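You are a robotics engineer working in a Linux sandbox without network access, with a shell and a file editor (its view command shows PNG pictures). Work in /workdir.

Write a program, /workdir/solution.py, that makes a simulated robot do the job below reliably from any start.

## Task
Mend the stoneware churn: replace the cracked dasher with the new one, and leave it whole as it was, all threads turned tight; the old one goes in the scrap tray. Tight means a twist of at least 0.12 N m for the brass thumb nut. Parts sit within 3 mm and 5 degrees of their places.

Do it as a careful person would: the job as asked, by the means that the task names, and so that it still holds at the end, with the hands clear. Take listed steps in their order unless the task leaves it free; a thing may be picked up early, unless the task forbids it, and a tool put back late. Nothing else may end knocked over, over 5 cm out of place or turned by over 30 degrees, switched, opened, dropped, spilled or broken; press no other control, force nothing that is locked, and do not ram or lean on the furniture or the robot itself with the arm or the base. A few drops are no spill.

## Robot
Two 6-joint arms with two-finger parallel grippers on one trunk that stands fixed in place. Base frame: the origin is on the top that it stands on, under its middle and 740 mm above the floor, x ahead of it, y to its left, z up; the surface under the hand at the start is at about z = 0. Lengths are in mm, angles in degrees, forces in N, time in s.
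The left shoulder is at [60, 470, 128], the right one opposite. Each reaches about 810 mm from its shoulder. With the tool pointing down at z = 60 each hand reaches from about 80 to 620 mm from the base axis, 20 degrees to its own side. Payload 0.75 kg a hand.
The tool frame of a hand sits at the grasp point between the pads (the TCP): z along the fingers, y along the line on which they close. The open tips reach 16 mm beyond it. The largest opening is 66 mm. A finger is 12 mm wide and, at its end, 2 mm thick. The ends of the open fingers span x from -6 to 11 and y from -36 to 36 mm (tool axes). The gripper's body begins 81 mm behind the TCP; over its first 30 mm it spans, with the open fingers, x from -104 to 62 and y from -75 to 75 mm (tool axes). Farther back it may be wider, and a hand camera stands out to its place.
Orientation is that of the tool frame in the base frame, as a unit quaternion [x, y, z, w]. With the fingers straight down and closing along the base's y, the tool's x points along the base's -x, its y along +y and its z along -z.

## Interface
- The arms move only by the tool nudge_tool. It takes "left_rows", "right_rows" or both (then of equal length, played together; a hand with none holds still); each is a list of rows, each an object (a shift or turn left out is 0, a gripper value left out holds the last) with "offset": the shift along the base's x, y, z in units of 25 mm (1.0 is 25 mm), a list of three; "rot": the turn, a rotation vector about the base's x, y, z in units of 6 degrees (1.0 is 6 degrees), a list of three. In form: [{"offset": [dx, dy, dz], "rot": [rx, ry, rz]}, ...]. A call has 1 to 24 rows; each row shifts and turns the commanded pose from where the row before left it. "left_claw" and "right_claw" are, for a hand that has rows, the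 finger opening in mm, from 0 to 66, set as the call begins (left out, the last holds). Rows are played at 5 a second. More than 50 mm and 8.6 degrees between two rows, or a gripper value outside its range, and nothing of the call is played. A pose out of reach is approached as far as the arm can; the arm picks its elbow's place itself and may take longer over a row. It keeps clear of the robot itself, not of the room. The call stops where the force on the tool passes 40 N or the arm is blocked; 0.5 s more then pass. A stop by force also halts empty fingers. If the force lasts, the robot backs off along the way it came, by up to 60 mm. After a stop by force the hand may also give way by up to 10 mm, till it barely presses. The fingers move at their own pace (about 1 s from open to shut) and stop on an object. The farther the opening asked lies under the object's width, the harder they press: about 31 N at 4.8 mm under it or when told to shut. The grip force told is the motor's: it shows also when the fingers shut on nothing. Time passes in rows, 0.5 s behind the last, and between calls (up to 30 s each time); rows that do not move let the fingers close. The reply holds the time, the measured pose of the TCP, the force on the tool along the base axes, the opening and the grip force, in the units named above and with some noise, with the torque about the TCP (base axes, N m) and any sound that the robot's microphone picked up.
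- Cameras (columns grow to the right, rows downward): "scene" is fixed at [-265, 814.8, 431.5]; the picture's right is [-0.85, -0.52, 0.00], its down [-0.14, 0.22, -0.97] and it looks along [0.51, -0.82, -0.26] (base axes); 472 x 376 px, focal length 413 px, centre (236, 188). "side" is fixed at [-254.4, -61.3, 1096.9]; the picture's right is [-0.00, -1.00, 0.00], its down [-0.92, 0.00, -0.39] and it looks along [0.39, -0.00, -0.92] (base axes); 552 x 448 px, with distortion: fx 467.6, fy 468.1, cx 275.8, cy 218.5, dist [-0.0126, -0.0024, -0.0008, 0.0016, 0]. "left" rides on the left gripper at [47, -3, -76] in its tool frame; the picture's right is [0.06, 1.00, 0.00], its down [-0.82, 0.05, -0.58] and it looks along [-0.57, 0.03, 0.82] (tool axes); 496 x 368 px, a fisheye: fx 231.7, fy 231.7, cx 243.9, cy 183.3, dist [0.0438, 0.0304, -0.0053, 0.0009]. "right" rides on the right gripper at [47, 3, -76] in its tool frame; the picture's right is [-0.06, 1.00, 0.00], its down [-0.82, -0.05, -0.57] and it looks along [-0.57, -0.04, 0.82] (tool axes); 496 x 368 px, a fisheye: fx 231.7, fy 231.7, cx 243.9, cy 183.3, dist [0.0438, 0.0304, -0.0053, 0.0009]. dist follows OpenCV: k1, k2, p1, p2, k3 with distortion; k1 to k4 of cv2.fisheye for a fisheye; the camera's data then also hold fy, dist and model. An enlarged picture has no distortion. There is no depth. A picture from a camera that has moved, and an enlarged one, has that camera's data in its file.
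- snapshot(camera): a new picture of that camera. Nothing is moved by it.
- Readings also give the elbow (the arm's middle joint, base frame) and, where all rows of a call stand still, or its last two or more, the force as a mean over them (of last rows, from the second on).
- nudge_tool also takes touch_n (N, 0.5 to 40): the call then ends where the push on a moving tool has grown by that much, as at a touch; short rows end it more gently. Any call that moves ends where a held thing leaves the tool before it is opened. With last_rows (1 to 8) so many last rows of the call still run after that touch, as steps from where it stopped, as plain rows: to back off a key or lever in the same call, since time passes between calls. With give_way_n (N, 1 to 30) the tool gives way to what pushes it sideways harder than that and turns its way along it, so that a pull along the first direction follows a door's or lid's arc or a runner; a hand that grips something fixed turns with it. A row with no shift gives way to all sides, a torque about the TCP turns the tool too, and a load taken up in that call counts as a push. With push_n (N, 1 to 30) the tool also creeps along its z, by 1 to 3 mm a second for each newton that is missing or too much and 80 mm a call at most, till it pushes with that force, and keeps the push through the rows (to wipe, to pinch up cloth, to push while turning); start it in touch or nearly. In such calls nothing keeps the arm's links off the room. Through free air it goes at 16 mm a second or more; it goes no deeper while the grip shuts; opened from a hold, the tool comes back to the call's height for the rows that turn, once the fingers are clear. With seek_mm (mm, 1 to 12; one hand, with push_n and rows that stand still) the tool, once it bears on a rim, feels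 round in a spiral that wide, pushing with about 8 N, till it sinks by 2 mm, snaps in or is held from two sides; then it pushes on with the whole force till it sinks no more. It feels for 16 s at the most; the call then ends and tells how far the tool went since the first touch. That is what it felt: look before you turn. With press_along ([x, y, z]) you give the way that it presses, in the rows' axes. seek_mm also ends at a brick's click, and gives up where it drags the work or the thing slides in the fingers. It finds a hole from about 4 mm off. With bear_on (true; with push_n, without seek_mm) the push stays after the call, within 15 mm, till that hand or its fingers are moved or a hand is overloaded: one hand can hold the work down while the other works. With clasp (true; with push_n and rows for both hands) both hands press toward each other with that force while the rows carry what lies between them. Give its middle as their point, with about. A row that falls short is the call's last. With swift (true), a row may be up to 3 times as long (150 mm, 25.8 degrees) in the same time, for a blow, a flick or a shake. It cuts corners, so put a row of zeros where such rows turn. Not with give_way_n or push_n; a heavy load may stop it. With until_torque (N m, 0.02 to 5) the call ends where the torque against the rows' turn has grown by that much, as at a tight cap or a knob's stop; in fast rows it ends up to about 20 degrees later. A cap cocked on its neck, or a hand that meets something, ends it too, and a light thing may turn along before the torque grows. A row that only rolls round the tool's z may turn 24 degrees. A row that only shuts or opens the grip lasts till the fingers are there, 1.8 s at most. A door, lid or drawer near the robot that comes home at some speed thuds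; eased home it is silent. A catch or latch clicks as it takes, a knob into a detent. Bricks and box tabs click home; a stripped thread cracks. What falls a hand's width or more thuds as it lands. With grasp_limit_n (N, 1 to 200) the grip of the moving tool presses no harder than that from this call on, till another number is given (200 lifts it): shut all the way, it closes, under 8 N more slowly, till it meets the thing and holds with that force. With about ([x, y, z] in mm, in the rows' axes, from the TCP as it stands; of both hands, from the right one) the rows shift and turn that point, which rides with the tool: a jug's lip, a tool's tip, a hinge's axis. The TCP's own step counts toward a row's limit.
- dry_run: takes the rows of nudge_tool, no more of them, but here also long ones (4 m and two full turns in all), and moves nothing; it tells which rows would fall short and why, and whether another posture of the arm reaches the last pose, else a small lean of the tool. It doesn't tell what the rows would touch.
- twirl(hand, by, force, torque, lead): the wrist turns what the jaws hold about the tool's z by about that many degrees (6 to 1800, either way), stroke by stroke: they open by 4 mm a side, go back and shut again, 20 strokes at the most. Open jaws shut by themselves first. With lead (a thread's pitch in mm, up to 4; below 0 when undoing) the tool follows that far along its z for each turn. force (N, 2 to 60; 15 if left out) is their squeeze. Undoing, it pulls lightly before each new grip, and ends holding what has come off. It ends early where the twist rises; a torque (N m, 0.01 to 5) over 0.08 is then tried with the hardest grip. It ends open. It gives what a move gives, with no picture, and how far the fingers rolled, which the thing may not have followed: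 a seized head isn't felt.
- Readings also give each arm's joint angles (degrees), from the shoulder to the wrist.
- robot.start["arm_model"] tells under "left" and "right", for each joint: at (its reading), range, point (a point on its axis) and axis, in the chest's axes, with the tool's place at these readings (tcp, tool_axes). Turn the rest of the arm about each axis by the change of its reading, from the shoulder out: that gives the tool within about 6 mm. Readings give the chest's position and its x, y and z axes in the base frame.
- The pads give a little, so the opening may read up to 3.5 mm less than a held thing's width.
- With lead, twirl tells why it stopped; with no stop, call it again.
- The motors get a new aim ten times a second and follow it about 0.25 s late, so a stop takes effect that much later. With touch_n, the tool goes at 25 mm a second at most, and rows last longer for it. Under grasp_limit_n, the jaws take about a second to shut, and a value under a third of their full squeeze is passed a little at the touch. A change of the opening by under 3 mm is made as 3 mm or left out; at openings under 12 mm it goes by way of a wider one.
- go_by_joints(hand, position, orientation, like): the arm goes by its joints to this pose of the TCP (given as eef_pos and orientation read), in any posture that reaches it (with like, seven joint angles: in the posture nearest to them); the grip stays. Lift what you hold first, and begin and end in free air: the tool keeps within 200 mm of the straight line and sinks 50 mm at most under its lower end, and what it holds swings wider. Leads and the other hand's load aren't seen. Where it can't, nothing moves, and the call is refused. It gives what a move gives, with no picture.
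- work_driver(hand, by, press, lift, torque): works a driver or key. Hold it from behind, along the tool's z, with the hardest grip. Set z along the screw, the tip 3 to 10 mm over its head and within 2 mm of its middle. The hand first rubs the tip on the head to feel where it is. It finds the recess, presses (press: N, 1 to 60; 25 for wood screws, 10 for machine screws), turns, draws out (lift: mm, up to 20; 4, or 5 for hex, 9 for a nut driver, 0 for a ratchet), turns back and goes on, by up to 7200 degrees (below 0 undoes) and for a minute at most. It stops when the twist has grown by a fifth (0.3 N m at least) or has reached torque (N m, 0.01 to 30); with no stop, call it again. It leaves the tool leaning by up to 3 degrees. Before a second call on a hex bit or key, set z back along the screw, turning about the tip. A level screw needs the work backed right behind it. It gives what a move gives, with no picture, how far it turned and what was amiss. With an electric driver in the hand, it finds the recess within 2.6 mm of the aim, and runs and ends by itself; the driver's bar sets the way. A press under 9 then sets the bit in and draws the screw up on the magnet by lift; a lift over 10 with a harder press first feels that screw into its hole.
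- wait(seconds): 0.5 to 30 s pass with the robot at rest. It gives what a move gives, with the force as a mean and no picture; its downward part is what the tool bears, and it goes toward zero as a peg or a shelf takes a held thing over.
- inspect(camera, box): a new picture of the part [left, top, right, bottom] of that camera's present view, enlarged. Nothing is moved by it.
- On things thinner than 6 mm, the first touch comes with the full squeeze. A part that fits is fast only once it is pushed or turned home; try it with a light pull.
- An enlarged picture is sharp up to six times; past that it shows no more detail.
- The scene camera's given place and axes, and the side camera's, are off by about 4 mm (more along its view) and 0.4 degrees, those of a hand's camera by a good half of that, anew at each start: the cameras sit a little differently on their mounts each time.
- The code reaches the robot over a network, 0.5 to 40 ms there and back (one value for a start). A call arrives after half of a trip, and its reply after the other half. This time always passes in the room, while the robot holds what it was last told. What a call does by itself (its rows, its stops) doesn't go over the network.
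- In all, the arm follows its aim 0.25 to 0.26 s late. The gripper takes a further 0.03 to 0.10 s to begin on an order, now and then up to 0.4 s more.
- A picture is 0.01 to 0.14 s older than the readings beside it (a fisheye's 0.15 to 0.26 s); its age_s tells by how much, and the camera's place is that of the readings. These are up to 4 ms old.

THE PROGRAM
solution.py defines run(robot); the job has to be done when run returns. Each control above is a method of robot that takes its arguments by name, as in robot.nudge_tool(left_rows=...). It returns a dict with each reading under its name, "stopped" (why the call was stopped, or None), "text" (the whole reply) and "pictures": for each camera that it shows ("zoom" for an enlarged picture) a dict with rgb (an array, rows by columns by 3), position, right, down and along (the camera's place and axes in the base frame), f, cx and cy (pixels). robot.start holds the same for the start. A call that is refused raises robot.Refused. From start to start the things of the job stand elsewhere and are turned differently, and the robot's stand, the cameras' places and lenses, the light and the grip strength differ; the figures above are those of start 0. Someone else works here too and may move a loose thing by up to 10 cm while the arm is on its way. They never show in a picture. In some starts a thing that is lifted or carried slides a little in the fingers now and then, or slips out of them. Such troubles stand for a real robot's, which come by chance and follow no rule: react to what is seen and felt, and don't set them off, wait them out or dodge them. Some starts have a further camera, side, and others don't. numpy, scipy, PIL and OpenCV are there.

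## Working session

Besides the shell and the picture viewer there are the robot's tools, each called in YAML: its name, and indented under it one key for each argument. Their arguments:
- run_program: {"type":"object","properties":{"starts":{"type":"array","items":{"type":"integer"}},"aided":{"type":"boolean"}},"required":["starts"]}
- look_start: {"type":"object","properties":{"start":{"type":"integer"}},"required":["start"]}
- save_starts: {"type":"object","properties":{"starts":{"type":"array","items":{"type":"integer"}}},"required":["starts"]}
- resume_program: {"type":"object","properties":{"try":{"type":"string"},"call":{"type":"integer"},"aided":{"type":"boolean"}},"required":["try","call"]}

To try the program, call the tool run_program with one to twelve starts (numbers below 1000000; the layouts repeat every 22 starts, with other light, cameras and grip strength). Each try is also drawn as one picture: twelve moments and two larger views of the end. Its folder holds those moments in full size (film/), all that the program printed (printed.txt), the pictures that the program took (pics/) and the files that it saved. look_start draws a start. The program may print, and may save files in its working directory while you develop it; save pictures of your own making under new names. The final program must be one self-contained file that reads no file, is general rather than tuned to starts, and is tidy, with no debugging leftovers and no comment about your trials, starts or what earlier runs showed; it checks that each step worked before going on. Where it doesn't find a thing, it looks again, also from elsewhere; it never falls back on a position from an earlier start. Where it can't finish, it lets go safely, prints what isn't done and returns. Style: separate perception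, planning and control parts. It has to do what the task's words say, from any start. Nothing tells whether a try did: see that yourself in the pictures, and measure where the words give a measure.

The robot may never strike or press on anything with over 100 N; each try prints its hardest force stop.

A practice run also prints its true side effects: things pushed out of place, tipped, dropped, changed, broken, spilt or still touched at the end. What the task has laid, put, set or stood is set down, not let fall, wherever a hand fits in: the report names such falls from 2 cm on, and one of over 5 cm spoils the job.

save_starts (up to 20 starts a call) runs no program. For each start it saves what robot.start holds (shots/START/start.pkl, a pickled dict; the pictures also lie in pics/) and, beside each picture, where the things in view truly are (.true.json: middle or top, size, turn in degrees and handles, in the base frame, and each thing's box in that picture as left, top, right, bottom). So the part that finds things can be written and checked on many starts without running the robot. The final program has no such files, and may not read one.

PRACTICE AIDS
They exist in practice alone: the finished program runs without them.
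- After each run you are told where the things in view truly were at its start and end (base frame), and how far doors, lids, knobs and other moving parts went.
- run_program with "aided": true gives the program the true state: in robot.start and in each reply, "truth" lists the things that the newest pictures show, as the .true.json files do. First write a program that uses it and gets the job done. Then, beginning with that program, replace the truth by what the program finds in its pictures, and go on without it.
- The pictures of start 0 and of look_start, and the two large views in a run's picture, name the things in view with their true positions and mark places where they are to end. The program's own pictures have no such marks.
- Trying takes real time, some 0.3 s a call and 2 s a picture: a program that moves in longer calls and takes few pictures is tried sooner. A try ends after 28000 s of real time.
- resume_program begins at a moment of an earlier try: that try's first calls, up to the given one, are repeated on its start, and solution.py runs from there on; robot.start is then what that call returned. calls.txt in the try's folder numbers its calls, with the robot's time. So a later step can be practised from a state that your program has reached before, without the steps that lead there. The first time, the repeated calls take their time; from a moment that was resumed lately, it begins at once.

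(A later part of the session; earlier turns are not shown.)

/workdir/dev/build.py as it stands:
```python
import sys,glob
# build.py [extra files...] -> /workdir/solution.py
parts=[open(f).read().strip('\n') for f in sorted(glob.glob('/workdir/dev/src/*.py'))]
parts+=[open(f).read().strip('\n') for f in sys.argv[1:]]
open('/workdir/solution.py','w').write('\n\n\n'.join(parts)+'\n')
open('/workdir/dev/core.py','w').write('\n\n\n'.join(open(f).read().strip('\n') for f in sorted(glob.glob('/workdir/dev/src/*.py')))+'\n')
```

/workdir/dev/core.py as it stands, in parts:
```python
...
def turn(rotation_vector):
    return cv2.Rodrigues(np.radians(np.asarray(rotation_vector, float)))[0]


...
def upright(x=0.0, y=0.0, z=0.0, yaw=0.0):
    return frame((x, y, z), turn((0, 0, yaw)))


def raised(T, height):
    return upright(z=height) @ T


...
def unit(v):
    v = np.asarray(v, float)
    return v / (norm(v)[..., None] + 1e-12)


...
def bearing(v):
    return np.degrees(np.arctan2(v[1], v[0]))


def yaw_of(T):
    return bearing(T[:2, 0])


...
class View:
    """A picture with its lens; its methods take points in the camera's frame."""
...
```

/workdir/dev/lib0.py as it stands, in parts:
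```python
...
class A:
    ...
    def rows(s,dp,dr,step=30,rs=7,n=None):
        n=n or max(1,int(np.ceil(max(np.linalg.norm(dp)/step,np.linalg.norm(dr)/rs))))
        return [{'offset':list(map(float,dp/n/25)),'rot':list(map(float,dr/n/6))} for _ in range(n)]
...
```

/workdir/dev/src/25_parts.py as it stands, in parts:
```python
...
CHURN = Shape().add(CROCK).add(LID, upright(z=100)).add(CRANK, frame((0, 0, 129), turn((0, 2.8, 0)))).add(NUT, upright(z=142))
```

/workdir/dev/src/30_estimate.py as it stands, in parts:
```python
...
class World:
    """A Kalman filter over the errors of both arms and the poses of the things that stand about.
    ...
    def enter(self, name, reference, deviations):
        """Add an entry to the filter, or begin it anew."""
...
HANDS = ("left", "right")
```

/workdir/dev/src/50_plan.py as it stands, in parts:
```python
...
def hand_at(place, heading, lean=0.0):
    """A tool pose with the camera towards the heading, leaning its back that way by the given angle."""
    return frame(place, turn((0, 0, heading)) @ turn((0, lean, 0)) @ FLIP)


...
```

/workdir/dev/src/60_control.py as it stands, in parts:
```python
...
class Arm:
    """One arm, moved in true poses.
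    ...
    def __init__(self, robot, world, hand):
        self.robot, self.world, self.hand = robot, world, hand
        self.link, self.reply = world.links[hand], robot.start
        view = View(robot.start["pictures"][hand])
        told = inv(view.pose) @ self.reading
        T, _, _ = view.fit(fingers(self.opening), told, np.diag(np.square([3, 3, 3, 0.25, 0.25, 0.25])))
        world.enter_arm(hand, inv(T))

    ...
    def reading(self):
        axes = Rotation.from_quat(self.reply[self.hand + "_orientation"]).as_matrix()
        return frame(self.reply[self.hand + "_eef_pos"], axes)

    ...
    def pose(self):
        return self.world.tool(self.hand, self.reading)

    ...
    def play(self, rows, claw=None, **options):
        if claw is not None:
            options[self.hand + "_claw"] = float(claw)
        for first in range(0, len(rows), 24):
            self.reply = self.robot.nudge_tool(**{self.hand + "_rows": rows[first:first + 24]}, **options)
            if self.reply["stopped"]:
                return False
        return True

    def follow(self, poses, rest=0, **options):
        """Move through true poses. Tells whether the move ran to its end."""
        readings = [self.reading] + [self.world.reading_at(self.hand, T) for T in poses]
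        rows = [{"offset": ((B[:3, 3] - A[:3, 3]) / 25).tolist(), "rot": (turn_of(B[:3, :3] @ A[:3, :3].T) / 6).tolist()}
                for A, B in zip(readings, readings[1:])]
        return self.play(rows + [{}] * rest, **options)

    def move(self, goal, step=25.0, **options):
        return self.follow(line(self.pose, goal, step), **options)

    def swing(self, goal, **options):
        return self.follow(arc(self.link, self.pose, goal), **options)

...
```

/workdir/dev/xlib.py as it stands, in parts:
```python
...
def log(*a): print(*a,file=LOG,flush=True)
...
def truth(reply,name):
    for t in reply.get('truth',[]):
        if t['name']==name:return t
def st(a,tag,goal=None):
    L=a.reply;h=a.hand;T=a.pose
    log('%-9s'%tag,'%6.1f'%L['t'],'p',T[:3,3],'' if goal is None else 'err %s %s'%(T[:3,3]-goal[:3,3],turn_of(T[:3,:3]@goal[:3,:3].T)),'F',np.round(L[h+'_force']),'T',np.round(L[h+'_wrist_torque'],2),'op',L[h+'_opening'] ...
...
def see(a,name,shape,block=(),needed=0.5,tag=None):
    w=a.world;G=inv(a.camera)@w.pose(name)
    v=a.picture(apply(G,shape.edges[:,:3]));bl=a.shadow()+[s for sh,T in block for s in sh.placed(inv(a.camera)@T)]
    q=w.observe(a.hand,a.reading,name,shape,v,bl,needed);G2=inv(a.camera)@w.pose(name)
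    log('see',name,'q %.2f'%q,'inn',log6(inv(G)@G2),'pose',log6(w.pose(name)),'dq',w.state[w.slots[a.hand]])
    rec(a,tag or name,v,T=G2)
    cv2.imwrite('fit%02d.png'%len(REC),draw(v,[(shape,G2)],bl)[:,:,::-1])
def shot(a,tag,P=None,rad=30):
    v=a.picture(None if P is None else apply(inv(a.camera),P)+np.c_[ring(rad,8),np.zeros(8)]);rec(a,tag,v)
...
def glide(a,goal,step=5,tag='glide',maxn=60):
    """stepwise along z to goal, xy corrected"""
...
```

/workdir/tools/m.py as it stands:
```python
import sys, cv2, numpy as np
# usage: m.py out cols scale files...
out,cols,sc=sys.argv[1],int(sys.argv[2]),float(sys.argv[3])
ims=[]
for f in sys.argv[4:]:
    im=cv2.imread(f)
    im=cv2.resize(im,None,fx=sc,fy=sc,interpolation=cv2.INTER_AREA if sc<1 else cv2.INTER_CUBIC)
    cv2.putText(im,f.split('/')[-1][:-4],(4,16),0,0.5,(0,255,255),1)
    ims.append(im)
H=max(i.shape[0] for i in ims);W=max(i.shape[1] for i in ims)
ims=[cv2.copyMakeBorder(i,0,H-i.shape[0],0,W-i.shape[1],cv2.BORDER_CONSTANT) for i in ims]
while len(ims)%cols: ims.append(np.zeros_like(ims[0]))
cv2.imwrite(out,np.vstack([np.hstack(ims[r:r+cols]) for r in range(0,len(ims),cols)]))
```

```bash
cd /workdir; cut -c1-330 runs/009_start0/log.txt; echo; cut -c1-330 runs/009_start9/log.txt; python tools/m.py view/a.png 4 0.45 runs/009_start0/fit0[1-5].png runs/009_start0/pics/*_zoom.png 2>/dev/null; ls runs/009_start0/pics
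```

```text
look         3.2 p [141.  258.6 260.2] err [ 0.21 -2.06  0.2 ] [0.13 0.19 0.22] F [ 3. -5.  2.] T [-0.01  0.06 -0.02] op 66.0 0.0 
see churn q 0.95 inn [-1.79 14.95 -1.1   2.68  0.84  1.07] pose [147.77 241.87  -0.     0.01  -0.   -91.77] dq [ 1.97 -0.32 -0.01 -2.78  0.71  2.46  0.23  0.13  0.03]
look         5.8 p [142.8  255.29 240.19] err [-1.59  3.96  5.19] [-0.34 -0.85 -0.2 ] F [ 1. -0.  5.] T [0.23 0.15 0.  ] op 66.0 0.1 
see churn q 0.93 inn [-1.38  0.7  -0.18 -0.07  0.15  0.1 ] pose [147.62 241.55   0.     0.02  -0.01 -90.45] dq [ 1.44 -0.21 -0.11 -2.62  0.49  0.72  0.38  0.45 -0.08]
look         9.3 p [144.75 250.18 233.66] err [ 0.35 -1.15 -1.34] [ 0.08  0.   -0.08] F [-1.  2.  0.] T [ 0.04 -0.05  0.03] op 66.0 0.1 
see churn q 0.97 inn [ 0.54  0.21  0.05  0.   -0.11  0.06] pose [147.75 241.32  -0.     0.02  -0.01 -90.65] dq [ 1.38 -0.11 -0.09 -2.52  0.42  0.91  0.25  0.68  0.38]
look        11.6 p [149.12 241.32 217.03] err [ 1.12 -0.68  2.03] [-0.27 -0.05 -0.24] F [ 0. -0.  4.] T [ 0.24  0.16 -0.05] op 66.0 0.1 
see churn q 0.95 inn [-0.06  0.08 -0.   -0.01 -0.01  0.02] pose [147.69 241.33  -0.     0.03  -0.01 -90.41] dq [ 1.32 -0.11 -0.09 -2.5   0.44  0.63  0.31  0.67  0.35]
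servo       15.3 p [147.22 241.31 194.64] err [-0.47 -0.02 -0.36] [ 0.17  0.14 -0.3 ] F [ 1. -2.  5.] T [0.24 0.12 0.02] op 42.1 0.0 
see churn q 0.94 inn [-0.17 -0.1  -0.12  0.   -0.02 -0.04] pose [147.62 241.57   0.     0.03  -0.   -90.52] dq [ 1.33 -0.17 -0.23 -2.51  0.64  0.71  0.38  0.43 -0.38]
glide       16.2 p [147.34 241.7  188.96] err [-0.28  0.13 28.46] [ 0.18  0.15 -0.41] F [ 1. -2.  5.] T [ 0.19  0.15 -0.03] op 42.1 0.0 
glide       17.0 p [147.38 241.49 184.44] err [-0.24 -0.08 23.94] [-0.13 -0.02  0.13] F [ 1. -3.  5.] T [0.22 0.15 0.  ] op 42.1 0.2 
glide       17.8 p [147.63 241.38 179.83] err [ 0.   -0.19 19.33] [-0.45 -0.2   0.17] F [-1. -2.  6.] T [0.2  0.16 0.05] op 42.1 0.0 
glide       18.5 p [147.54 241.66 175.63] err [-0.08  0.09 15.13] [ 0.04 -0.03  0.2 ] F [-1. -1.  6.] T [0.25 0.06 0.04] op 42.1 0.0 
glide       19.2 p [147.87 241.83 171.03] err [ 0.25  0.27 10.53] [ 0.03 -0.04 -0.17] F [ 1. -1.  5.] T [0.28 0.09 0.03] op 42.1 0.1 
glide       19.9 p [147.61 242.01 165.83] err [-0.01  0.44  5.33] [ 0.12  0.03 -0.12] F [ 1. -1.  6.] T [0.2  0.12 0.02] op 42.1 0.0 
glide       20.7 p [147.48 241.1  160.23] err [-0.14 -0.47 -0.27] [ 0.12  0.02 -0.32] F [ 2. -0.  5.] T [0.23 0.11 0.02] op 42.1 0.1 
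twirl       65.8 p [148.35 242.26 158.85] err [ 0.73  0.69 -1.65] [ 0.65  0.26 -1.29] F [ 0.  1. -1.] T [-0.14  0.02  0.  ] op 41.6 0.1 
t: 65.8
left_eef_pos: [151.1, 241.5, 157.5]
left_orientation: [0.725, 0.689, 0.021, 0.005]
left_force: [0.4, 0.7, -0.8]
left_mean force: [0.12, 0.54, -0.63]
left_wrist_torque: [-0.14, 0.02, 0.0]
left_opening: 41.6
left_grip_force: 0.1
left_joint angles: [70.4, -19.3, 0.0, 123.5, -2.6, 76.4, -22.0]
left_elbow: [45.9, 510.8, 430.9]
right_eef_pos: [300.1, -470.0, 325.7]
right_orientation: [0.001, 1.0, -0.001, -0.004]
right_force: [0.4, -0.3, -0.7]
right_mean force: [0.08, 0.1, -0.07]
right_wrist_torque: [0.0, -0.04, -0.03]
right_opening: 66.0
right_grip_force: 0.0
right_joint angles: [0.0, -19.2, 0.0, 90.8, -0.1, 108.9, 0.1]
right_elbow: [16.9, -470.0, 430.9]
chest position: [-0.1, -0.0, 128.0]
chest axes: [[1.0, 0.0, 0.0], [0.0, 1.0, 0.0], [0.0, 0.0, 1.0]]
fingers rolled: -360.0
strokes: 5 dict_keys(['stopped', 'text', 't', 'left_eef_pos', 'left_orientation', 'left_force', 'left_mean force', 'left_wrist_torque', 'left_opening', 'left_grip_force', 'left_joint angles', 'left_elbow', 'right_eef_pos', 'right_orientation', 'right_force', 'right_mean force', 'right_wrist_torque', 'right_opening', 'right_grip_
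{'name': 'brass thumb nut', 'centre': [148.0, 242.0, 149.0], 'size': [27.0, 27.0, 12.0], 'yaw': -108.0, 'tilt': 0, 'foot_top_z': [143.0, 155.0]} {'name': 'red churn crank', 'centre': [147.0, 215.0, 149.0], 'size': [81.0, 35.0, 42.0], 'yaw': -89.0, 'tilt': 5, 'foot_top_z': [124.0, 173.0]}
twirl      103.4 p [148.24 241.8  160.33] err [ 0.62  0.23 -0.17] [ 0.89  0.19 -1.87] F [-1.  3. -1.] T [-0.12  0.02 -0.02] op 39.5 0.1 
t: 103.4
left_eef_pos: [151.0, 241.0, 159.0]
left_orientation: [0.728, 0.685, 0.023, 0.004]
left_force: [-0.7, 3.1, -1.3]
left_mean force: [-1.02, 3.12, -1.61]
left_wrist_torque: [-0.12, 0.02, -0.02]
left_opening: 39.5
left_grip_force: 0.1
left_joint angles: [70.4, -19.2, 0.0, 123.2, -2.7, 76.7, -22.5]
left_elbow: [45.8, 510.1, 431.0]
right_eef_pos: [300.1, -470.1, 325.7]
right_orientation: [0.001, 1.0, -0.001, -0.004]
right_force: [0.3, 1.0, -1.7]
right_mean force: [0.01, 0.26, 0.01]
right_wrist_torque: [0.01, -0.02, 0.02]
right_opening: 66.0
right_grip_force: 0.0
right_joint angles: [0.0, -19.3, 0.0, 90.8, -0.1, 108.9, 0.1]
right_elbow: [16.9, -470.0, 430.9]
chest position: [-0.1, -0.0, 128.0]
chest axes: [[1.0, 0.0, 0.0], [0.0, 1.0, 0.0], [0.0, 0.0, 1.0]]
fingers rolled: -360.0
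strokes: 4 dict_keys(['stopped', 'text', 't', 'left_eef_pos', 'left_orientation', 'left_force', 'left_mean force', 'left_wrist_torque', 'left_opening', 'left_grip_force', 'left_joint angles', 'left_elbow', 'right_eef_pos', 'right_orientation', 'right_force', 'right_mean force', 'right_wrist_torque', 'right_opening', 'right_grip_
{'name': 'brass thumb nut', 'centre': [148.0, 242.0, 150.0], 'size': [27.0, 27.0, 12.0], 'yaw': -109.0, 'tilt': 0, 'foot_top_z': [144.0, 156.0]} {'name': 'red churn crank', 'centre': [148.0, 215.0, 149.0], 'size': [81.0, 35.0, 42.0], 'yaw': -89.0, 'tilt': 6, 'foot_top_z': [123.0, 174.0]}
twirl      140.5 p [147.96 240.41 161.64] err [ 0.34 -1.16  1.14] [ 0.71  0.18 -3.01] F [-0.  0. -1.] T [-0.17  0.01 -0.03] op 39.5 0.0 
t: 140.5
left_eef_pos: [150.7, 239.6, 160.3]
left_orientation: [0.735, 0.678, 0.022, 0.005]
left_force: [-0.3, 0.5, -0.7]
left_mean force: [0.09, 0.7, -0.59]
left_wrist_torque: [-0.17, 0.01, -0.03]
left_opening: 39.5
left_grip_force: 0.0
left_joint angles: [70.5, -19.1, 0.0, 122.9, -2.6, 76.9, -23.5]
left_elbow: [45.8, 510.1, 431.0]
right_eef_pos: [300.1, -470.1, 325.8]
right_orientation: [0.001, 1.0, -0.001, -0.004]
right_force: [-0.6, -0.1, 0.9]
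right_mean force: [-0.09, -0.08, -0.19]
right_wrist_torque: [-0.01, -0.01, 0.0]
right_opening: 66.0
right_grip_force: 0.1
right_joint angles: [0.0, -19.3, 0.0, 90.8, -0.1, 108.9, 0.1]
right_elbow: [16.9, -470.0, 430.9]
chest position: [-0.1, -0.0, 128.0]
chest axes: [[1.0, 0.0, 0.0], [0.0, 1.0, 0.0], [0.0, 0.0, 1.0]]
fingers rolled: -360.0
strokes: 4 dict_keys(['stopped', 'text', 't', 'left_eef_pos', 'left_orientation', 'left_force', 'left_mean force', 'left_wrist_torque', 'left_opening', 'left_grip_force', 'left_joint angles', 'left_elbow', 'right_eef_pos', 'right_orientation', 'right_force', 'right_mean force', 'right_wrist_torque', 'right_opening', 'right_grip_
{'name': 'brass thumb nut', 'centre': [148.0, 242.0, 151.0], 'size': [27.0, 27.0, 12.0], 'yaw': -110.0, 'tilt': 0, 'foot_top_z': [145.0, 157.0]} {'name': 'red churn crank', 'centre': [148.0, 215.0, 149.0], 'size': [81.0, 35.0, 42.0], 'yaw': -89.0, 'tilt': 6, 'foot_top_z': [123.0, 174.0]}

look         3.2 p [211.2  24.8 251.4] err [ 2.56 -2.16 -8.6 ] [1.27 1.77 0.82] F [  5. -15.   6.] T [-0.09 -0.1   0.08] op 66.0 0.1 
see churn q 0.94 inn [ 6.52  2.82 -1.62  0.58 -0.42  5.11] pose [ 214.93    7.99   -0.      0.     -0.   -100.65] dq [ 0.51 -0.22  0.02 -0.1   0.96  5.23  0.07  0.01  0.05]
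look         5.8 p [209.84  18.86 234.06] err [-1.98  1.38 -0.94] [ 1.35 -1.46 -0.82] F [  7. -17.   6.] T [ 0.2   0.11 -0.01] op 66.0 0.1 
see churn q 0.91 inn [-0.68 -0.65 -0.24 -0.1   0.05  0.02] pose [ 215.      7.82    0.      0.01    0.01 -100.75] dq [ 0.48  0.01 -0.47  0.09  1.22  5.33 -0.    0.18 -0.27]
look         9.2 p [208.77  20.48 250.27] err [-3.04  3.   15.27] [-0.24  2.41  0.16] F [-6. 14. -8.] T [-0.21 -0.12  0.04] op 66.0 0.0 
see churn q 0.97 inn [-0.21 -0.4   0.03 -0.05  0.03 -0.02] pose [ 215.06    7.84    0.      0.01    0.01 -101.26] dq [ 0.51  0.03 -0.49  0.09  1.19  5.87 -0.06  0.16 -0.3 ]
look        11.7 p [217.36   9.33 218.17] err [2.36 1.33 3.17] [ 0.04 -0.5   0.09] F [-0.  0.  3.] T [ 0.15  0.1  -0.03] op 66.0 0.1 
see churn q 0.94 inn [-0.26  0.35 -0.08  0.    0.03  0.  ] pose [ 214.91    7.94    0.      0.02   -0.   -100.3 ] dq [ 0.44 -0.09 -0.29  0.07  1.09  4.83  0.09  0.06 -0.21]
servo       15.7 p [215.34   8.67 190.51] err [ 0.43  0.74 -4.49] [ 0.86  0.15 -0.08] F [-2.  7. -4.] T [-0.24 -0.01  0.05] op 42.0 0.1 
servo       16.4 p [215.15   7.48 190.89] err [ 0.24 -0.46 -4.11] [ 0.53  0.17 -0.25] F [ 2. -4.  1.] T [0.23 0.06 0.01] op 42.0 0.0 
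see churn q 0.96 inn [ 0.29  0.14  0.05  0.01 -0.02 -0.01] pose [ 214.81    8.21   -0.      0.01   -0.01 -100.3 ] dq [ 0.44 -0.33  0.22  0.09  0.81  4.82  0.19 -0.21  0.33]
glide       17.3 p [215.16   6.61 184.76] err [ 0.35 -1.6  24.26] [ 0.04  0.01 -0.23] F [  6. -16.   4.] T [ 0.21  0.05 -0.05] op 42.0 0.1 
glide       18.0 p [214.75   8.   178.75] err [-0.06 -0.21 18.25] [-0.05 -0.07 -0.23] F [  6. -16.   3.] T [0.21 0.09 0.  ] op 42.0 0.0 
glide       18.7 p [214.25   8.69 175.15] err [-0.56  0.48 14.65] [0.12 0.08 0.18] F [  6. -15.   3.] T [ 0.23 -0.01 -0.06] op 42.0 0.1 
glide       19.4 p [214.15   8.28 168.73] err [-0.66  0.07  8.23] [-0.29  0.02  0.09] F [  5. -16.   3.] T [ 0.21  0.06 -0.05] op 42.0 0.1 
glide       20.2 p [214.56   8.08 166.63] err [-0.26 -0.13  6.13] [-0.37 -0.06  0.09] F [ 2. -9.  0.] T [-0.16  0.01  0.03] op 42.0 0.0 
glide       20.9 p [214.56   8.38 163.33] err [-0.26  0.16  2.83] [-0.21 -0.07  0.25] F [  4. -13.   3.] T [0.18 0.1  0.03] op 42.0 0.0 
glide       21.6 p [214.66   8.38 163.33] err [-0.16  0.16  2.83] [-0.21 -0.06 -0.24] F [ 2. -8.  2.] T [0.15 0.01 0.03] op 42.0 0.1 
glide       22.3 p [215.15   8.68 162.53] err [0.34 0.47 2.03] [-0.22 -0.22 -0.24] F [-1.  1. -2.] T [-0.16  0.03 -0.02] op 42.0 0.0 
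glide       23.0 p [214.65   8.78 162.53] err [-0.16  0.56  2.03] [-0.21 -0.06  0.09] F [ 0. -2.  1.] T [ 0.08 -0.02 -0.03] op 42.0 0.1 
glide       23.7 p [214.65   8.98 162.53] err [-0.16  0.76  2.03] [-0.21 -0.06  0.09] F [-1.  7. -2.] T [-0.13  0.04 -0.01] op 42.0 0.0 
glide       24.5 p [214.65   8.98 163.04] err [-0.16  0.76  2.54] [-0.05 -0.07  0.09] F [-4. 12. -3.] T [-0.16 -0.12  0.02] op 42.0 0.0 
glide       25.2 p [214.96   8.17 160.76] err [ 0.15 -0.04  0.26] [0.12 0.08 0.09] F [-3. 10. -2.] T [0.13 0.   0.01] op 42.0 0.0 
twirl       89.9 p [215.12  10.86 163.02] err [0.31 2.65 2.52] [  -1.04    1.85 -160.42] F [-4. 10. -4.] T [-0.23  0.01  0.  ] op 41.2 0.2 
t: 89.9
left_eef_pos: [212.3, 6.2, 161.0]
left_orientation: [0.786, -0.618, -0.008, 0.001]
left_force: [-3.9, 9.7, -4.2]
left_mean force: [-3.25, 8.56, -3.72]
left_wrist_torque: [-0.23, 0.01, 0.0]
left_opening: 41.2
left_grip_force: 0.2
left_joint angles: [71.5, 27.3, 0.0, 64.0, 0.7, 89.4, 175.2]
left_elbow: [120.0, 288.8, 367.0]
right_eef_pos: [339.3, -307.5, 283.9]
right_orientation: [0.001, 1.0, -0.003, -0.003]
right_force: [-0.2, -0.3, 0.0]
right_mean force: [0.1, -0.02, 0.02]
right_wrist_torque: [-0.02, 0.01, 0.01]
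right_opening: 66.0
right_grip_force: 0.0
right_joint angles: [30.3, -5.7, 0.0, 85.9, -0.2, 100.4, 30.3]
right_elbow: [84.8, -455.1, 431.9]
chest position: [-0.1, -0.2, 128.1]
chest axes: [[1.0, 0.0, 0.0], [0.0, 1.0, 0.0], [0.0, 0.0, 1.0]]
fingers rolled: -286.0
strokes: 7 dict_keys(['stopped', 'text', 't', 'left_eef_pos', 'left_orientation', 'left_force', 'left_mean force', 'left_wrist_torque', 'left_opening', 'left_grip_force', 'left_joint angles', 'left_elbow', 'right_eef_pos', 'right_orientation', 'right_force', 'right_mean force', 'right_wrist_torque', 'right_opening', 'right_grip_
{'name': 'brass thumb nut', 'centre': [215.0, 8.0, 149.0], 'size': [27.0, 27.0, 12.0], 'yaw': 165.0, 'tilt': 0, 'foot_top_z': [143.0, 155.0]} {'name': 'red churn crank', 'centre': [210.0, -19.0, 149.0], 'size': [81.0, 35.0, 42.0], 'yaw': -98.0, 'tilt': 5, 'foot_top_z': [125.0, 173.0]}
twirl      162.0 p [216.74   8.76 162.57] err [1.92 0.55 2.07] [  1.82  -1.96 154.73] F [ 2. -6.  3.] T [0.16 0.14 0.02] op 61.5 0.1 
t: 162.0
left_eef_pos: [213.9, 4.1, 160.5]
left_orientation: [-0.491, 0.871, 0.011, -0.002]
left_force: [2.4, -5.9, 3.2]
left_mean force: [1.34, -3.95, 1.53]
left_wrist_torque: [0.16, 0.14, 0.02]
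left_opening: 61.5
left_grip_force: 0.1
left_joint angles: [71.5, 28.3, 0.0, 62.4, 0.5, 90.4, 130.3]
left_elbow: [122.1, 284.9, 364.0]
right_eef_pos: [339.3, -307.5, 284.0]
right_orientation: [0.001, 1.0, -0.003, -0.003]
right_force: [0.8, -0.9, 0.8]
right_mean force: [-0.04, 0.01, 0.2]
right_wrist_torque: [-0.01, 0.04, 0.02]
right_opening: 66.0
right_grip_force: 0.0
right_joint angles: [30.3, -5.8, 0.0, 85.9, -0.2, 100.4, 30.3]
right_elbow: [84.8, -455.1, 431.9]
chest position: [-0.1, -0.2, 128.1]
chest axes: [[1.0, 0.0, 0.0], [0.0, 1.0, 0.0], [0.0, 0.0, 1.0]]
fingers rolled: -221.0
strokes: 6 dict_keys(['stopped', 'text', 't', 'left_eef_pos', 'left_orientation', 'left_force', 'left_mean force', 'left_wrist_torque', 'left_opening', 'left_grip_force', 'left_joint angles', 'left_elbow', 'right_eef_pos', 'right_orientation', 'right_force', 'right_mean force', 'right_wrist_torque', 'right_opening', 'right_grip_
{'name': 'brass thumb nut', 'centre': [215.0, 8.0, 150.0], 'size': [27.0, 27.0, 12.0], 'yaw': 19.0, 'tilt': 0, 'foot_top_z': [144.0, 156.0]} {'name': 'red churn crank', 'centre': [210.0, -19.0, 149.0], 'size': [81.0, 35.0, 42.0], 'yaw': -99.0, 'tilt': 5, 'foot_top_z': [124.0, 173.0]}
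twirl      204.2 p [216.5    9.15 215.46] err [ 1.69  0.93 54.96] [  -1.03    2.08 -160.4 ] F [-2. 10. -7.] T [-0.23 -0.01 -0.03] op 66.0 0.2 the force on the tool changed by as much as was asked; the commanded pose is now the measured one
t: 204.2
left_eef_pos: [213.7, 4.4, 213.4]
left_orientation: [0.786, -0.618, -0.009, 0.0]
left_force: [-2.5, 9.8, -6.6]
left_wrist_torque: [-0.23, -0.01, -0.03]
left_opening: 66.0
left_grip_force: 0.2
left_joint angles: [71.5, 29.0, 0.0, 51.0, 0.5, 100.7, 175.2]
left_elbow: [123.1, 283.1, 361.9]
right_eef_pos: [339.3, -307.5, 284.0]
right_orientation: [0.001, 1.0, -0.003, -0.003]
right_force: [-0.5, 0.2, 0.5]
right_wrist_torque: [0.02, 0.02, -0.02]
right_opening: 66.0
right_grip_force: 0.1
right_joint angles: [30.3, -5.8, 0.0, 85.9, -0.2, 100.4, 30.3]
right_elbow: [84.8, -455.1, 431.9]
chest position: [-0.1, -0.2, 128.1]
chest axes: [[1.0, 0.0, 0.0], [0.0, 1.0, 0.0], [0.0, 0.0, 1.0]]
stopped: the force on the tool changed by as much as was asked; the commanded pose is now the measured one
fingers rolled: -1.0
strokes: 1 dict_keys(['stopped', 'text', 't', 'left_eef_pos', 'left_orientation', 'left_force', 'left_wrist_torque', 'left_opening', 'left_grip_force', 'left_joint angles', 'left_elbow', 'right_eef_pos', 'right_orientation', 'right_force', 'right_wrist_torque', 'right_opening', 'right_grip_force', 'right_joint angles', 'right_el
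{'name': 'brass thumb nut', 'centre': [215.0, 8.0, 150.0], 'size': [27.0, 27.0, 12.0], 'yaw': 20.0, 'tilt': 0, 'foot_top_z': [144.0, 156.0]} {'name': 'red churn crank', 'centre': [210.0, -19.0, 149.0], 'size': [81.0, 35.0, 42.0], 'yaw': -99.0, 'tilt': 5, 'foot_top_z': [124.0, 174.0]}
000_left.json
000_left.png
000_right.json
000_right.png
000_scene.json
000_scene.png
000_side.json
000_side.png
002_zoom.json
002_zoom.png
005_zoom.json
005_zoom.png
007_zoom.json
007_zoom.png
010_zoom.json
010_zoom.png
014_zoom.json
014_zoom.png
023_zoom.json
023_zoom.png
026_zoom.json
026_zoom.png
029_zoom.json
029_zoom.png
032_zoom.json
032_zoom.png
```

```bash
cd /workdir; python tools/m.py view/a.png 4 0.8 runs/009_start0/pics/0{23,26,29,32}_zoom.png $(ls runs/009_start9/pics/*_zoom.png | tail -4); tail -8 runs/009_start9/calls.txt | cut -c1-300; python -c "
import sys
import re
t=open('runs/009_start9/log.txt').read()
print([l for l in t.split('\n') if 'dict_keys' in l][0][330:])"
```

```text
25 25.2 s nudge_tool
26 25.2 s inspect
27 89.9 s twirl
28 89.9 s inspect
29 162.0 s twirl
30 162.1 s inspect
31 204.2 s twirl
32 204.2 s inspect
force', 'right_joint angles', 'right_elbow', 'chest position', 'chest axes', 'fingers rolled', 'strokes', 'truth', 'pictures'])
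```

View /workdir/view/a.png

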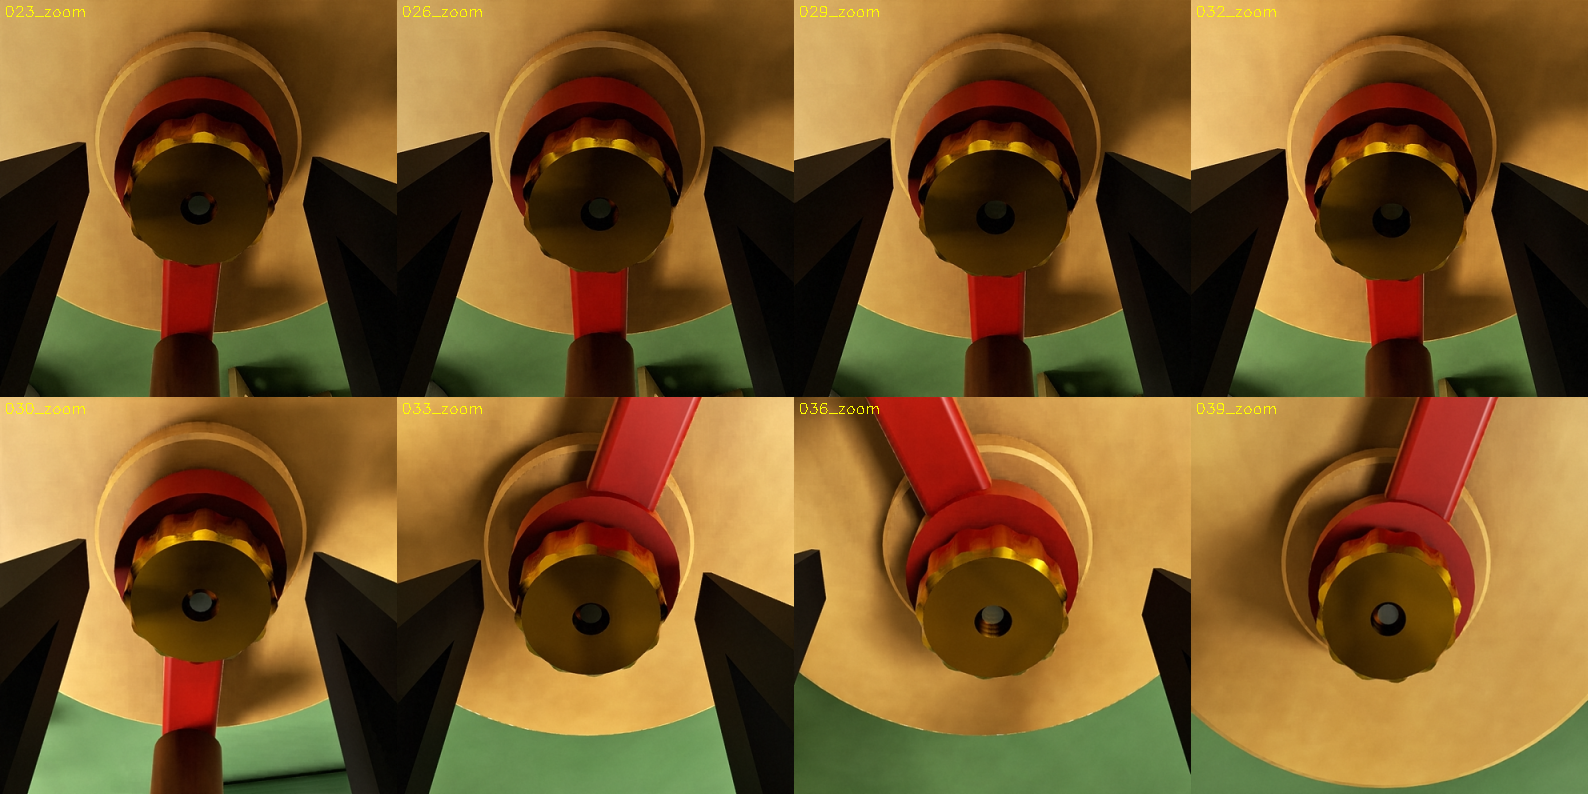

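```bash
cd /workdir/dev && python - <<'E'
import re
p='src/60_control.py';s=open(p).read()
s=s.replace('''        view = View(robot.start["pictures"][hand])
''','''        self.aim = self.reading[:3, :3]
        if self.aim[2, 2] < -0.999:
            self.aim = hand_at((0, 0, 0), yaw_of(self.aim))[:3, :3]
        view = View(robot.start["pictures"][hand])
''')
s=s.replace('''            if self.reply["stopped"]:
                return False
        return True
''','''            if self.reply["stopped"]:
                self.aim = self.reading[:3, :3]
                return False
            for row in rows[first:first + 24]:
                self.aim = turn(6 * np.array(row.get("rot", (0, 0, 0)))) @ self.aim
        return True

    def roll(self, angle, step=22.0, rest=0, **options):
        """Turn the last joint alone; seen from above, a positive angle is anticlockwise."""
        count = int(abs(angle) / step) + 1
        return self.play([{"rot": (self.aim[:, 2] * -angle / count / 6).tolist()}] * count + [{}] * rest, **options)
''')
open(p,'w').write(s)
E
cat > x2.py <<'E'
def run(robot):
    w=World(robot.start);arms={h:Arm(robot,w,h) for h in HANDS}
    ch=truth(robot.start,'stoneware churn');c=np.array(ch['centre'][:2])
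    a=arms['left' if c[1]>0 else 'right']
    w.enter('churn',upright(*c,0,ch['yaw']),[1,1,.1,.05,.05,1])
    back=a.link.shoulder[:2]-c;h0=bearing(back);u=np.r_[unit(back),0]
    for dh,off,z,lean in((0,20,250,0),(-70,0,225,0),(-150,0,205,0)):
        g=hand_at(np.r_[c,z]+off*u,h0+dh,lean);a.swing(g,rest=2,claw=40);st(a,'look',g)
        see(a,'churn',CHURN)
    C=w.pose('churn');c=C[:2,3]
    g=hand_at([*c,160.5],h0-150);glide(a,g,8)
    def tr():
        n=truth(a.reply,'brass thumb nut');k=truth(a.reply,'red churn crank');ch=truth(a.reply,'stoneware churn')
        log('   nut',n and (n['centre'],n['yaw'],n['tilt']),'crank',k and (k['yaw'],k['tilt']),ch and (ch['centre'],ch['yaw']),a.reply[a.hand+'_joint angles'])
    for i in range(9):
        a.play([{}],claw=10);st(a,'grip',g)
        if i==0:
            for k in range(10):
                a.roll(3);st(a,'slow',g);tr()
            a.roll(270)
        else:a.roll(300)
        st(a,'turn',g);tr()
        if i>=3:
            z=a.pose[2,3]
            for k in range(3):
                a.play([{'offset':[0,0,.12]}]);st(a,'pull',g)
                if a.pose[2,3]>z+2:break
            if a.pose[2,3]>z+2:
                log('off');tr();break
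            a.play([{'offset':[0,0,-.36]}]);st(a,'unpull',g)
        a.play([{}],claw=36);st(a,'open',g)
        a.roll(-300);g=raised(g,.83);st(a,'back',g)
        a.move(g);st(a,'centre',g)
    shot(a,'end',[*c,150])
E
python build.py xlib.py x2.py
```

```text
(no output)
```

run_program:
  starts: [0,9]
  aided: true

```text
start 0: the program ran to its end; ended at 58 s after 43 calls; force stops 0; side effects: crock nut is still touched; picture: runs/010_start0/film.png
truly, at the start (base frame, mm): stoneware churn middle [148.0, 242.0, 77.0], turned -92.0 degrees; new dasher middle [197.0, -1.0, 56.0], turned -63.0 degrees; wooden churn lid middle [148.0, 242.0, 114.0], turned -92.0 degrees; red churn crank middle [147.0, 216.0, 149.0], turned -92.0 degrees; brass thumb nut middle [148.0, 242.0, 148.0], turned -92.0 degrees; crock scrap top [103.0, -232.0, 4.0], turned -74.0 degrees; leaflet middle [441.0, 28.0, 133.0], turned -100.0 degrees; scrap tray middle [103.0, -232.0, 18.0], turned -74.0 degrees
truly, at the end (base frame, mm): stoneware churn middle [145.0, 245.0, 79.0], turned -91.0 degrees; new dasher middle [197.0, -1.0, 56.0], turned -63.0 degrees; wooden churn lid middle [146.0, 245.0, 117.0], turned -91.0 degrees; red churn crank middle [145.0, 217.0, 151.0], turned -90.0 degrees; brass thumb nut middle [146.0, 245.0, 154.0], turned 31.0 degrees; crock scrap top [103.0, -232.0, 4.0], turned -74.0 degrees; leaflet middle [441.0, 28.0, 133.0], turned -100.0 degrees; scrap tray middle [103.0, -232.0, 18.0], turned -74.0 degrees

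start 9: the program ran to its end; ended at 106 s after 81 calls; force stops 0; side effects: crock nut is still touched; picture: runs/010_start9/film.png
truly, at the start (base frame, mm): stoneware churn middle [215.0, 8.0, 77.0], turned -101.0 degrees; new dasher middle [37.0, -141.0, 56.0], turned -98.0 degrees; wooden churn lid middle [215.0, 8.0, 114.0], turned -101.0 degrees; red churn crank middle [210.0, -18.0, 149.0], turned -101.0 degrees; brass thumb nut middle [215.0, 8.0, 148.0], turned -101.0 degrees; crock scrap top [236.0, -295.0, 4.0], turned -88.0 degrees; leaflet middle [508.0, -178.0, 133.0], turned -85.0 degrees; scrap tray middle [236.0, -295.0, 18.0], turned -88.0 degrees
truly, at the end (base frame, mm): stoneware churn middle [215.0, 8.0, 77.0], turned -101.0 degrees; new dasher middle [37.0, -141.0, 56.0], turned -98.0 degrees; wooden churn lid middle [215.0, 8.0, 114.0], turned -101.0 degrees; red churn crank middle [210.0, 35.0, 149.0], turned 99.0 degrees; brass thumb nut middle [214.0, 8.0, 157.0], turned 121.0 degrees; crock scrap top [236.0, -295.0, 4.0], turned -88.0 degrees; leaflet middle [508.0, -178.0, 133.0], turned -85.0 degrees; scrap tray middle [236.0, -295.0, 18.0], turned -88.0 degrees
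```

```bash
cd /workdir; cut -c1-200 runs/010_start0/log.txt | tail -n +9 | head -90
```

```text
glide       13.2 p [147.18 241.98 182.8 ] err [-0.49  0.05 22.3 ] [-0.11 -0.08 -0.42] F [ 2. -0.  5.] T [ 0.22  0.13 -0.01] op 40.0 0.1 
glide       14.1 p [147.25 241.45 173.5 ] err [-0.42 -0.48 13.  ] [ 0.3   0.02 -0.35] F [-1. -0.  6.] T [0.23 0.07 0.03] op 40.0 0.0 
glide       15.0 p [147.3  241.86 166.04] err [-0.36 -0.07  5.54] [0.15 0.29 0.08] F [-0. -2.  5.] T [ 0.27  0.   -0.05] op 40.0 0.0 
glide       15.8 p [147.77 241.55 160.53] err [ 0.11 -0.38  0.03] [-0.13  0.14  0.02] F [-0. -1.  5.] T [0.2  0.14 0.07] op 40.0 0.1 
grip        16.9 p [148.07 242.05 160.01] err [ 0.4   0.12 -0.49] [-0.17  0.02  0.14] F [-1. -0. 10.] T [0.2  0.02 0.04] op 25.7 30.7 
slow        17.6 p [148.07 242.05 160.01] err [ 0.4   0.12 -0.49] [-0.12  0.04  2.2 ] F [ 3. -3. 12.] T [ 0.24  0.23 -0.19] op 25.7 30.3 
   nut ([148.0, 242.0, 148.0], -90.0, 0) crank (-92.0, 3) ([148.0, 242.0, 77.0], -92.0) [70.3, -19.9, 0.0, 123.9, -2.4, 75.7, -146.3]
slow        18.4 p [148.07 242.06 160.  ] err [ 0.4   0.13 -0.5 ] [-0.21 -0.03  4.96] F [ 3. -3. 10.] T [ 0.2   0.24 -0.19] op 25.7 32.0 
   nut ([148.0, 242.0, 148.0], -87.0, 0) crank (-91.0, 3) ([148.0, 242.0, 77.0], -92.0) [70.4, -20.0, 0.0, 123.9, -2.6, 75.6, -143.3]
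slow        19.2 p [148.07 242.08 159.99] err [ 0.4   0.15 -0.51] [-0.19 -0.12  7.72] F [ 1. -3. 14.] T [ 0.44  0.07 -0.25] op 25.7 30.8 
   nut ([148.0, 242.0, 148.0], -85.0, 0) crank (-91.0, 3) ([148.0, 242.0, 77.0], -92.0) [70.4, -20.0, 0.0, 123.9, -2.5, 75.6, -140.6]
slow        19.9 p [148.07 242.07 159.99] err [ 0.4   0.14 -0.51] [-0.22 -0.07 11.16] F [-0.  0. 10.] T [ 0.03  0.09 -0.18] op 25.7 31.1 
   nut ([148.0, 242.0, 148.0], -81.0, 0) crank (-91.0, 3) ([148.0, 242.0, 77.0], -92.0) [70.4, -20.0, 0.0, 123.9, -2.5, 75.6, -137.2]
slow        20.6 p [148.07 242.06 160.  ] err [ 0.4   0.13 -0.5 ] [-0.27 -0.03 14.33] F [0. 0. 9.] T [ 0.07  0.07 -0.14] op 25.7 31.2 
   nut ([148.0, 242.0, 148.0], -78.0, 0) crank (-91.0, 3) ([148.0, 242.0, 77.0], -92.0) [70.4, -20.0, 0.0, 123.9, -2.5, 75.6, -134.0]
slow        21.4 p [148.07 242.06 160.  ] err [ 0.4   0.13 -0.5 ] [-0.21 -0.02 17.39] F [ 0.  0. 10.] T [ 0.12  0.08 -0.08] op 25.7 31.1 
   nut ([148.0, 242.0, 148.0], -75.0, 0) crank (-90.0, 3) ([148.0, 242.0, 77.0], -92.0) [70.4, -20.0, 0.0, 123.9, -2.5, 75.6, -131.0]
slow        22.4 p [148.07 242.06 160.  ] err [ 0.4   0.13 -0.5 ] [-0.25  0.02 20.65] F [ 0. -2. 11.] T [ 0.3   0.   -0.09] op 25.7 31.0 
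   nut ([148.0, 242.0, 148.0], -72.0, 0) crank (-90.0, 3) ([148.0, 242.0, 77.0], -92.0) [70.2, -20.0, 0.0, 123.9, -2.3, 75.6, -127.9]
slow        23.1 p [148.07 242.03 160.03] err [ 0.41  0.1  -0.47] [-0.27  0.17 23.42] F [-0. -2.  9.] T [ 0.13 -0.02 -0.11] op 25.7 31.2 
   nut ([148.0, 242.0, 148.0], -69.0, 0) crank (-90.0, 3) ([148.0, 242.0, 77.0], -92.0) [70.2, -20.0, 0.0, 123.9, -2.3, 75.5, -125.2]
slow        23.8 p [148.07 242.05 160.01] err [ 0.41  0.12 -0.49] [-0.34  0.1  26.78] F [-1. -0. 10.] T [ 0.08  0.04 -0.04] op 25.7 31.1 
   nut ([148.0, 242.0, 148.0], -66.0, 0) crank (-90.0, 3) ([148.0, 242.0, 77.0], -92.0) [70.2, -20.0, 0.0, 123.9, -2.3, 75.5, -121.7]
slow        24.6 p [148.07 242.05 160.01] err [ 0.41  0.12 -0.49] [-0.28  0.1  29.54] F [-2. -1. 10.] T [ 0.15 -0.05 -0.1 ] op 25.7 31.3 
   nut ([148.0, 242.0, 148.0], -63.0, 0) crank (-90.0, 3) ([148.0, 242.0, 77.0], -92.0) [70.2, -20.0, 0.0, 124.0, -2.3, 75.5, -118.9]
turn        27.7 p [147.97 242.33 160.43] err [ 0.31  0.4  -0.07] [ -0.25  -0.85 -60.52] F [-1.  2.  9.] T [ 0.02 -0.08 -0.04] op 25.5 30.9 
   nut ([148.0, 242.0, 149.0], -152.0, 0) crank (-90.0, 5) ([148.0, 242.0, 77.0], -92.0) [70.6, -20.4, 0.0, 124.2, -2.8, 75.2, 151.4]
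open        28.6 p [147.88 242.32 158.84] err [ 0.21  0.38 -1.66] [ -0.01  -0.53 -59.86] F [-1.  1.  0.] T [-0.2  -0.17 -0.04] op 35.6 0.0 
back        32.0 p [147.96 243.42 157.41] err [ 0.3   1.49 -3.92] [-0.27  0.06  0.63] F [-1.  3. -1.] T [-0.23 -0.04  0.03] op 35.6 0.1 
centre      32.8 p [146.62 243.29 159.28] err [-1.05  1.36 -2.05] [ 0.42 -0.04 -0.23] F [-2.  7. -4.] T [-0.24  0.   -0.02] op 35.6 0.0 
grip        34.1 p [146.42 243.09 159.49] err [-1.25  1.16 -1.84] [ 0.57  0.04 -0.23] F [-1.  7.  0.] T [-0.29  0.   -0.01] op 25.5 30.8 
turn        37.4 p [148.59 244.04 160.22] err [ 0.92  2.11 -1.11] [  0.92   0.03 -60.94] F [-0.  5.  1.] T [-0.19  0.08 -0.07] op 25.5 30.8 
   nut ([148.0, 242.0, 150.0], 149.0, 0) crank (-91.0, 5) ([148.0, 242.0, 77.0], -92.0) [70.6, -19.8, 0.0, 123.7, -3.1, 76.4, 151.1]
open        38.3 p [147.72 243.03 160.14] err [ 0.05  1.1  -1.19] [  0.66   0.01 -60.21] F [-1.  3. -1.] T [-0.08  0.02 -0.03] op 35.6 0.1 
back        41.7 p [148.11 243.44 160.21] err [ 0.44  1.51 -1.95] [0.49 0.18 0.49] F [-1.  3. -1.] T [-0.02 -0.04 -0.04] op 35.6 0.1 
centre      42.4 p [147.01 243.08 160.19] err [-0.65  1.15 -1.97] [ 0.56  0.03 -0.6 ] F [-1.  4. -3.] T [-0.04  0.07  0.05] op 35.6 0.0 
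grip        43.3 p [146.92 242.88 160.3 ] err [-0.75  0.95 -1.86] [ 0.44  0.07 -0.96] F [-4.  6.  0.] T [-0.09 -0.23  0.02] op 25.5 30.7 
turn        46.6 p [148.4  243.38 161.1 ] err [ 0.73  1.45 -1.06] [  0.99  -0.12 -61.52] F [-0.  7.  1.] T [-0.13  0.05 -0.08] op 25.5 31.2 
   nut ([148.0, 242.0, 151.0], 89.0, 0) crank (-91.0, 6) ([148.0, 242.0, 77.0], -92.0) [70.8, -19.8, 0.0, 123.5, -3.3, 76.4, 150.7]
open        47.6 p [147.52 242.36 161.23] err [-0.14  0.43 -0.93] [  0.77  -0.03 -60.95] F [-1.  5. -3.] T [ 0.26  0.   -0.01] op 36.4 0.1 
back        50.9 p [146.97 241.09 161.11] err [-0.7  -0.85 -1.88] [ 0.09  0.07 -0.13] F [-1.  3. -3.] T [-0.24  0.    0.01] op 36.4 0.0 
centre      51.6 p [146.74 241.5  162.3 ] err [-0.92 -0.43 -0.69] [ 0.19  0.03 -0.72] F [-3.  6. -6.] T [-0.28 -0.06  0.02] op 36.4 0.1 
grip        52.6 p [147.62 242.23 162.56] err [-0.05  0.3  -0.43] [ 0.49 -0.18 -0.72] F [-1.  5.  0.] T [-0.12 -0.04 -0.01] op 25.5 31.3 
turn        55.9 p [148.12 242.35 163.14] err [0.45 0.42 0.15] [  0.45  -0.2  -61.29] F [ 1.  4. -0.] T [-0.19  0.14 -0.04] op 25.5 31.2 
   nut ([148.0, 242.0, 152.0], 30.0, 0) crank (-91.0, 6) ([148.0, 242.0, 77.0], -92.0) [70.7, -20.0, 0.0, 123.3, -3.0, 76.5, 150.9]
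pull        56.6 p [148.01 242.45 163.24] err [0.35 0.52 0.25] [  0.46  -0.19 -60.8 ] F [  0.   4. -10.] T [-0.35 -0.05 -0.06] op 25.5 31.5 
pull        57.4 p [146.93 244.81 163.26] err [-0.74  2.88  0.27] [  1.1    0.62 -60.82] F [ -3.   9. -16.] T [-0.25 -0.2  -0.01] op 25.5 31.4 
pull        58.1 p [146.2  244.73 165.87] err [-1.47  2.8   2.88] [  1.29   0.82 -60.85] F [ -2.   9. -20.] T [-0.21 -0.2  -0.07] op 25.5 31.3 
off
   nut ([146.0, 245.0, 154.0], 31.0, 0) crank (-90.0, 6) ([146.0, 245.0, 79.0], -91.0) [70.9, -19.8, 0.0, 122.7, -3.0, 78.2, 151.4]
```

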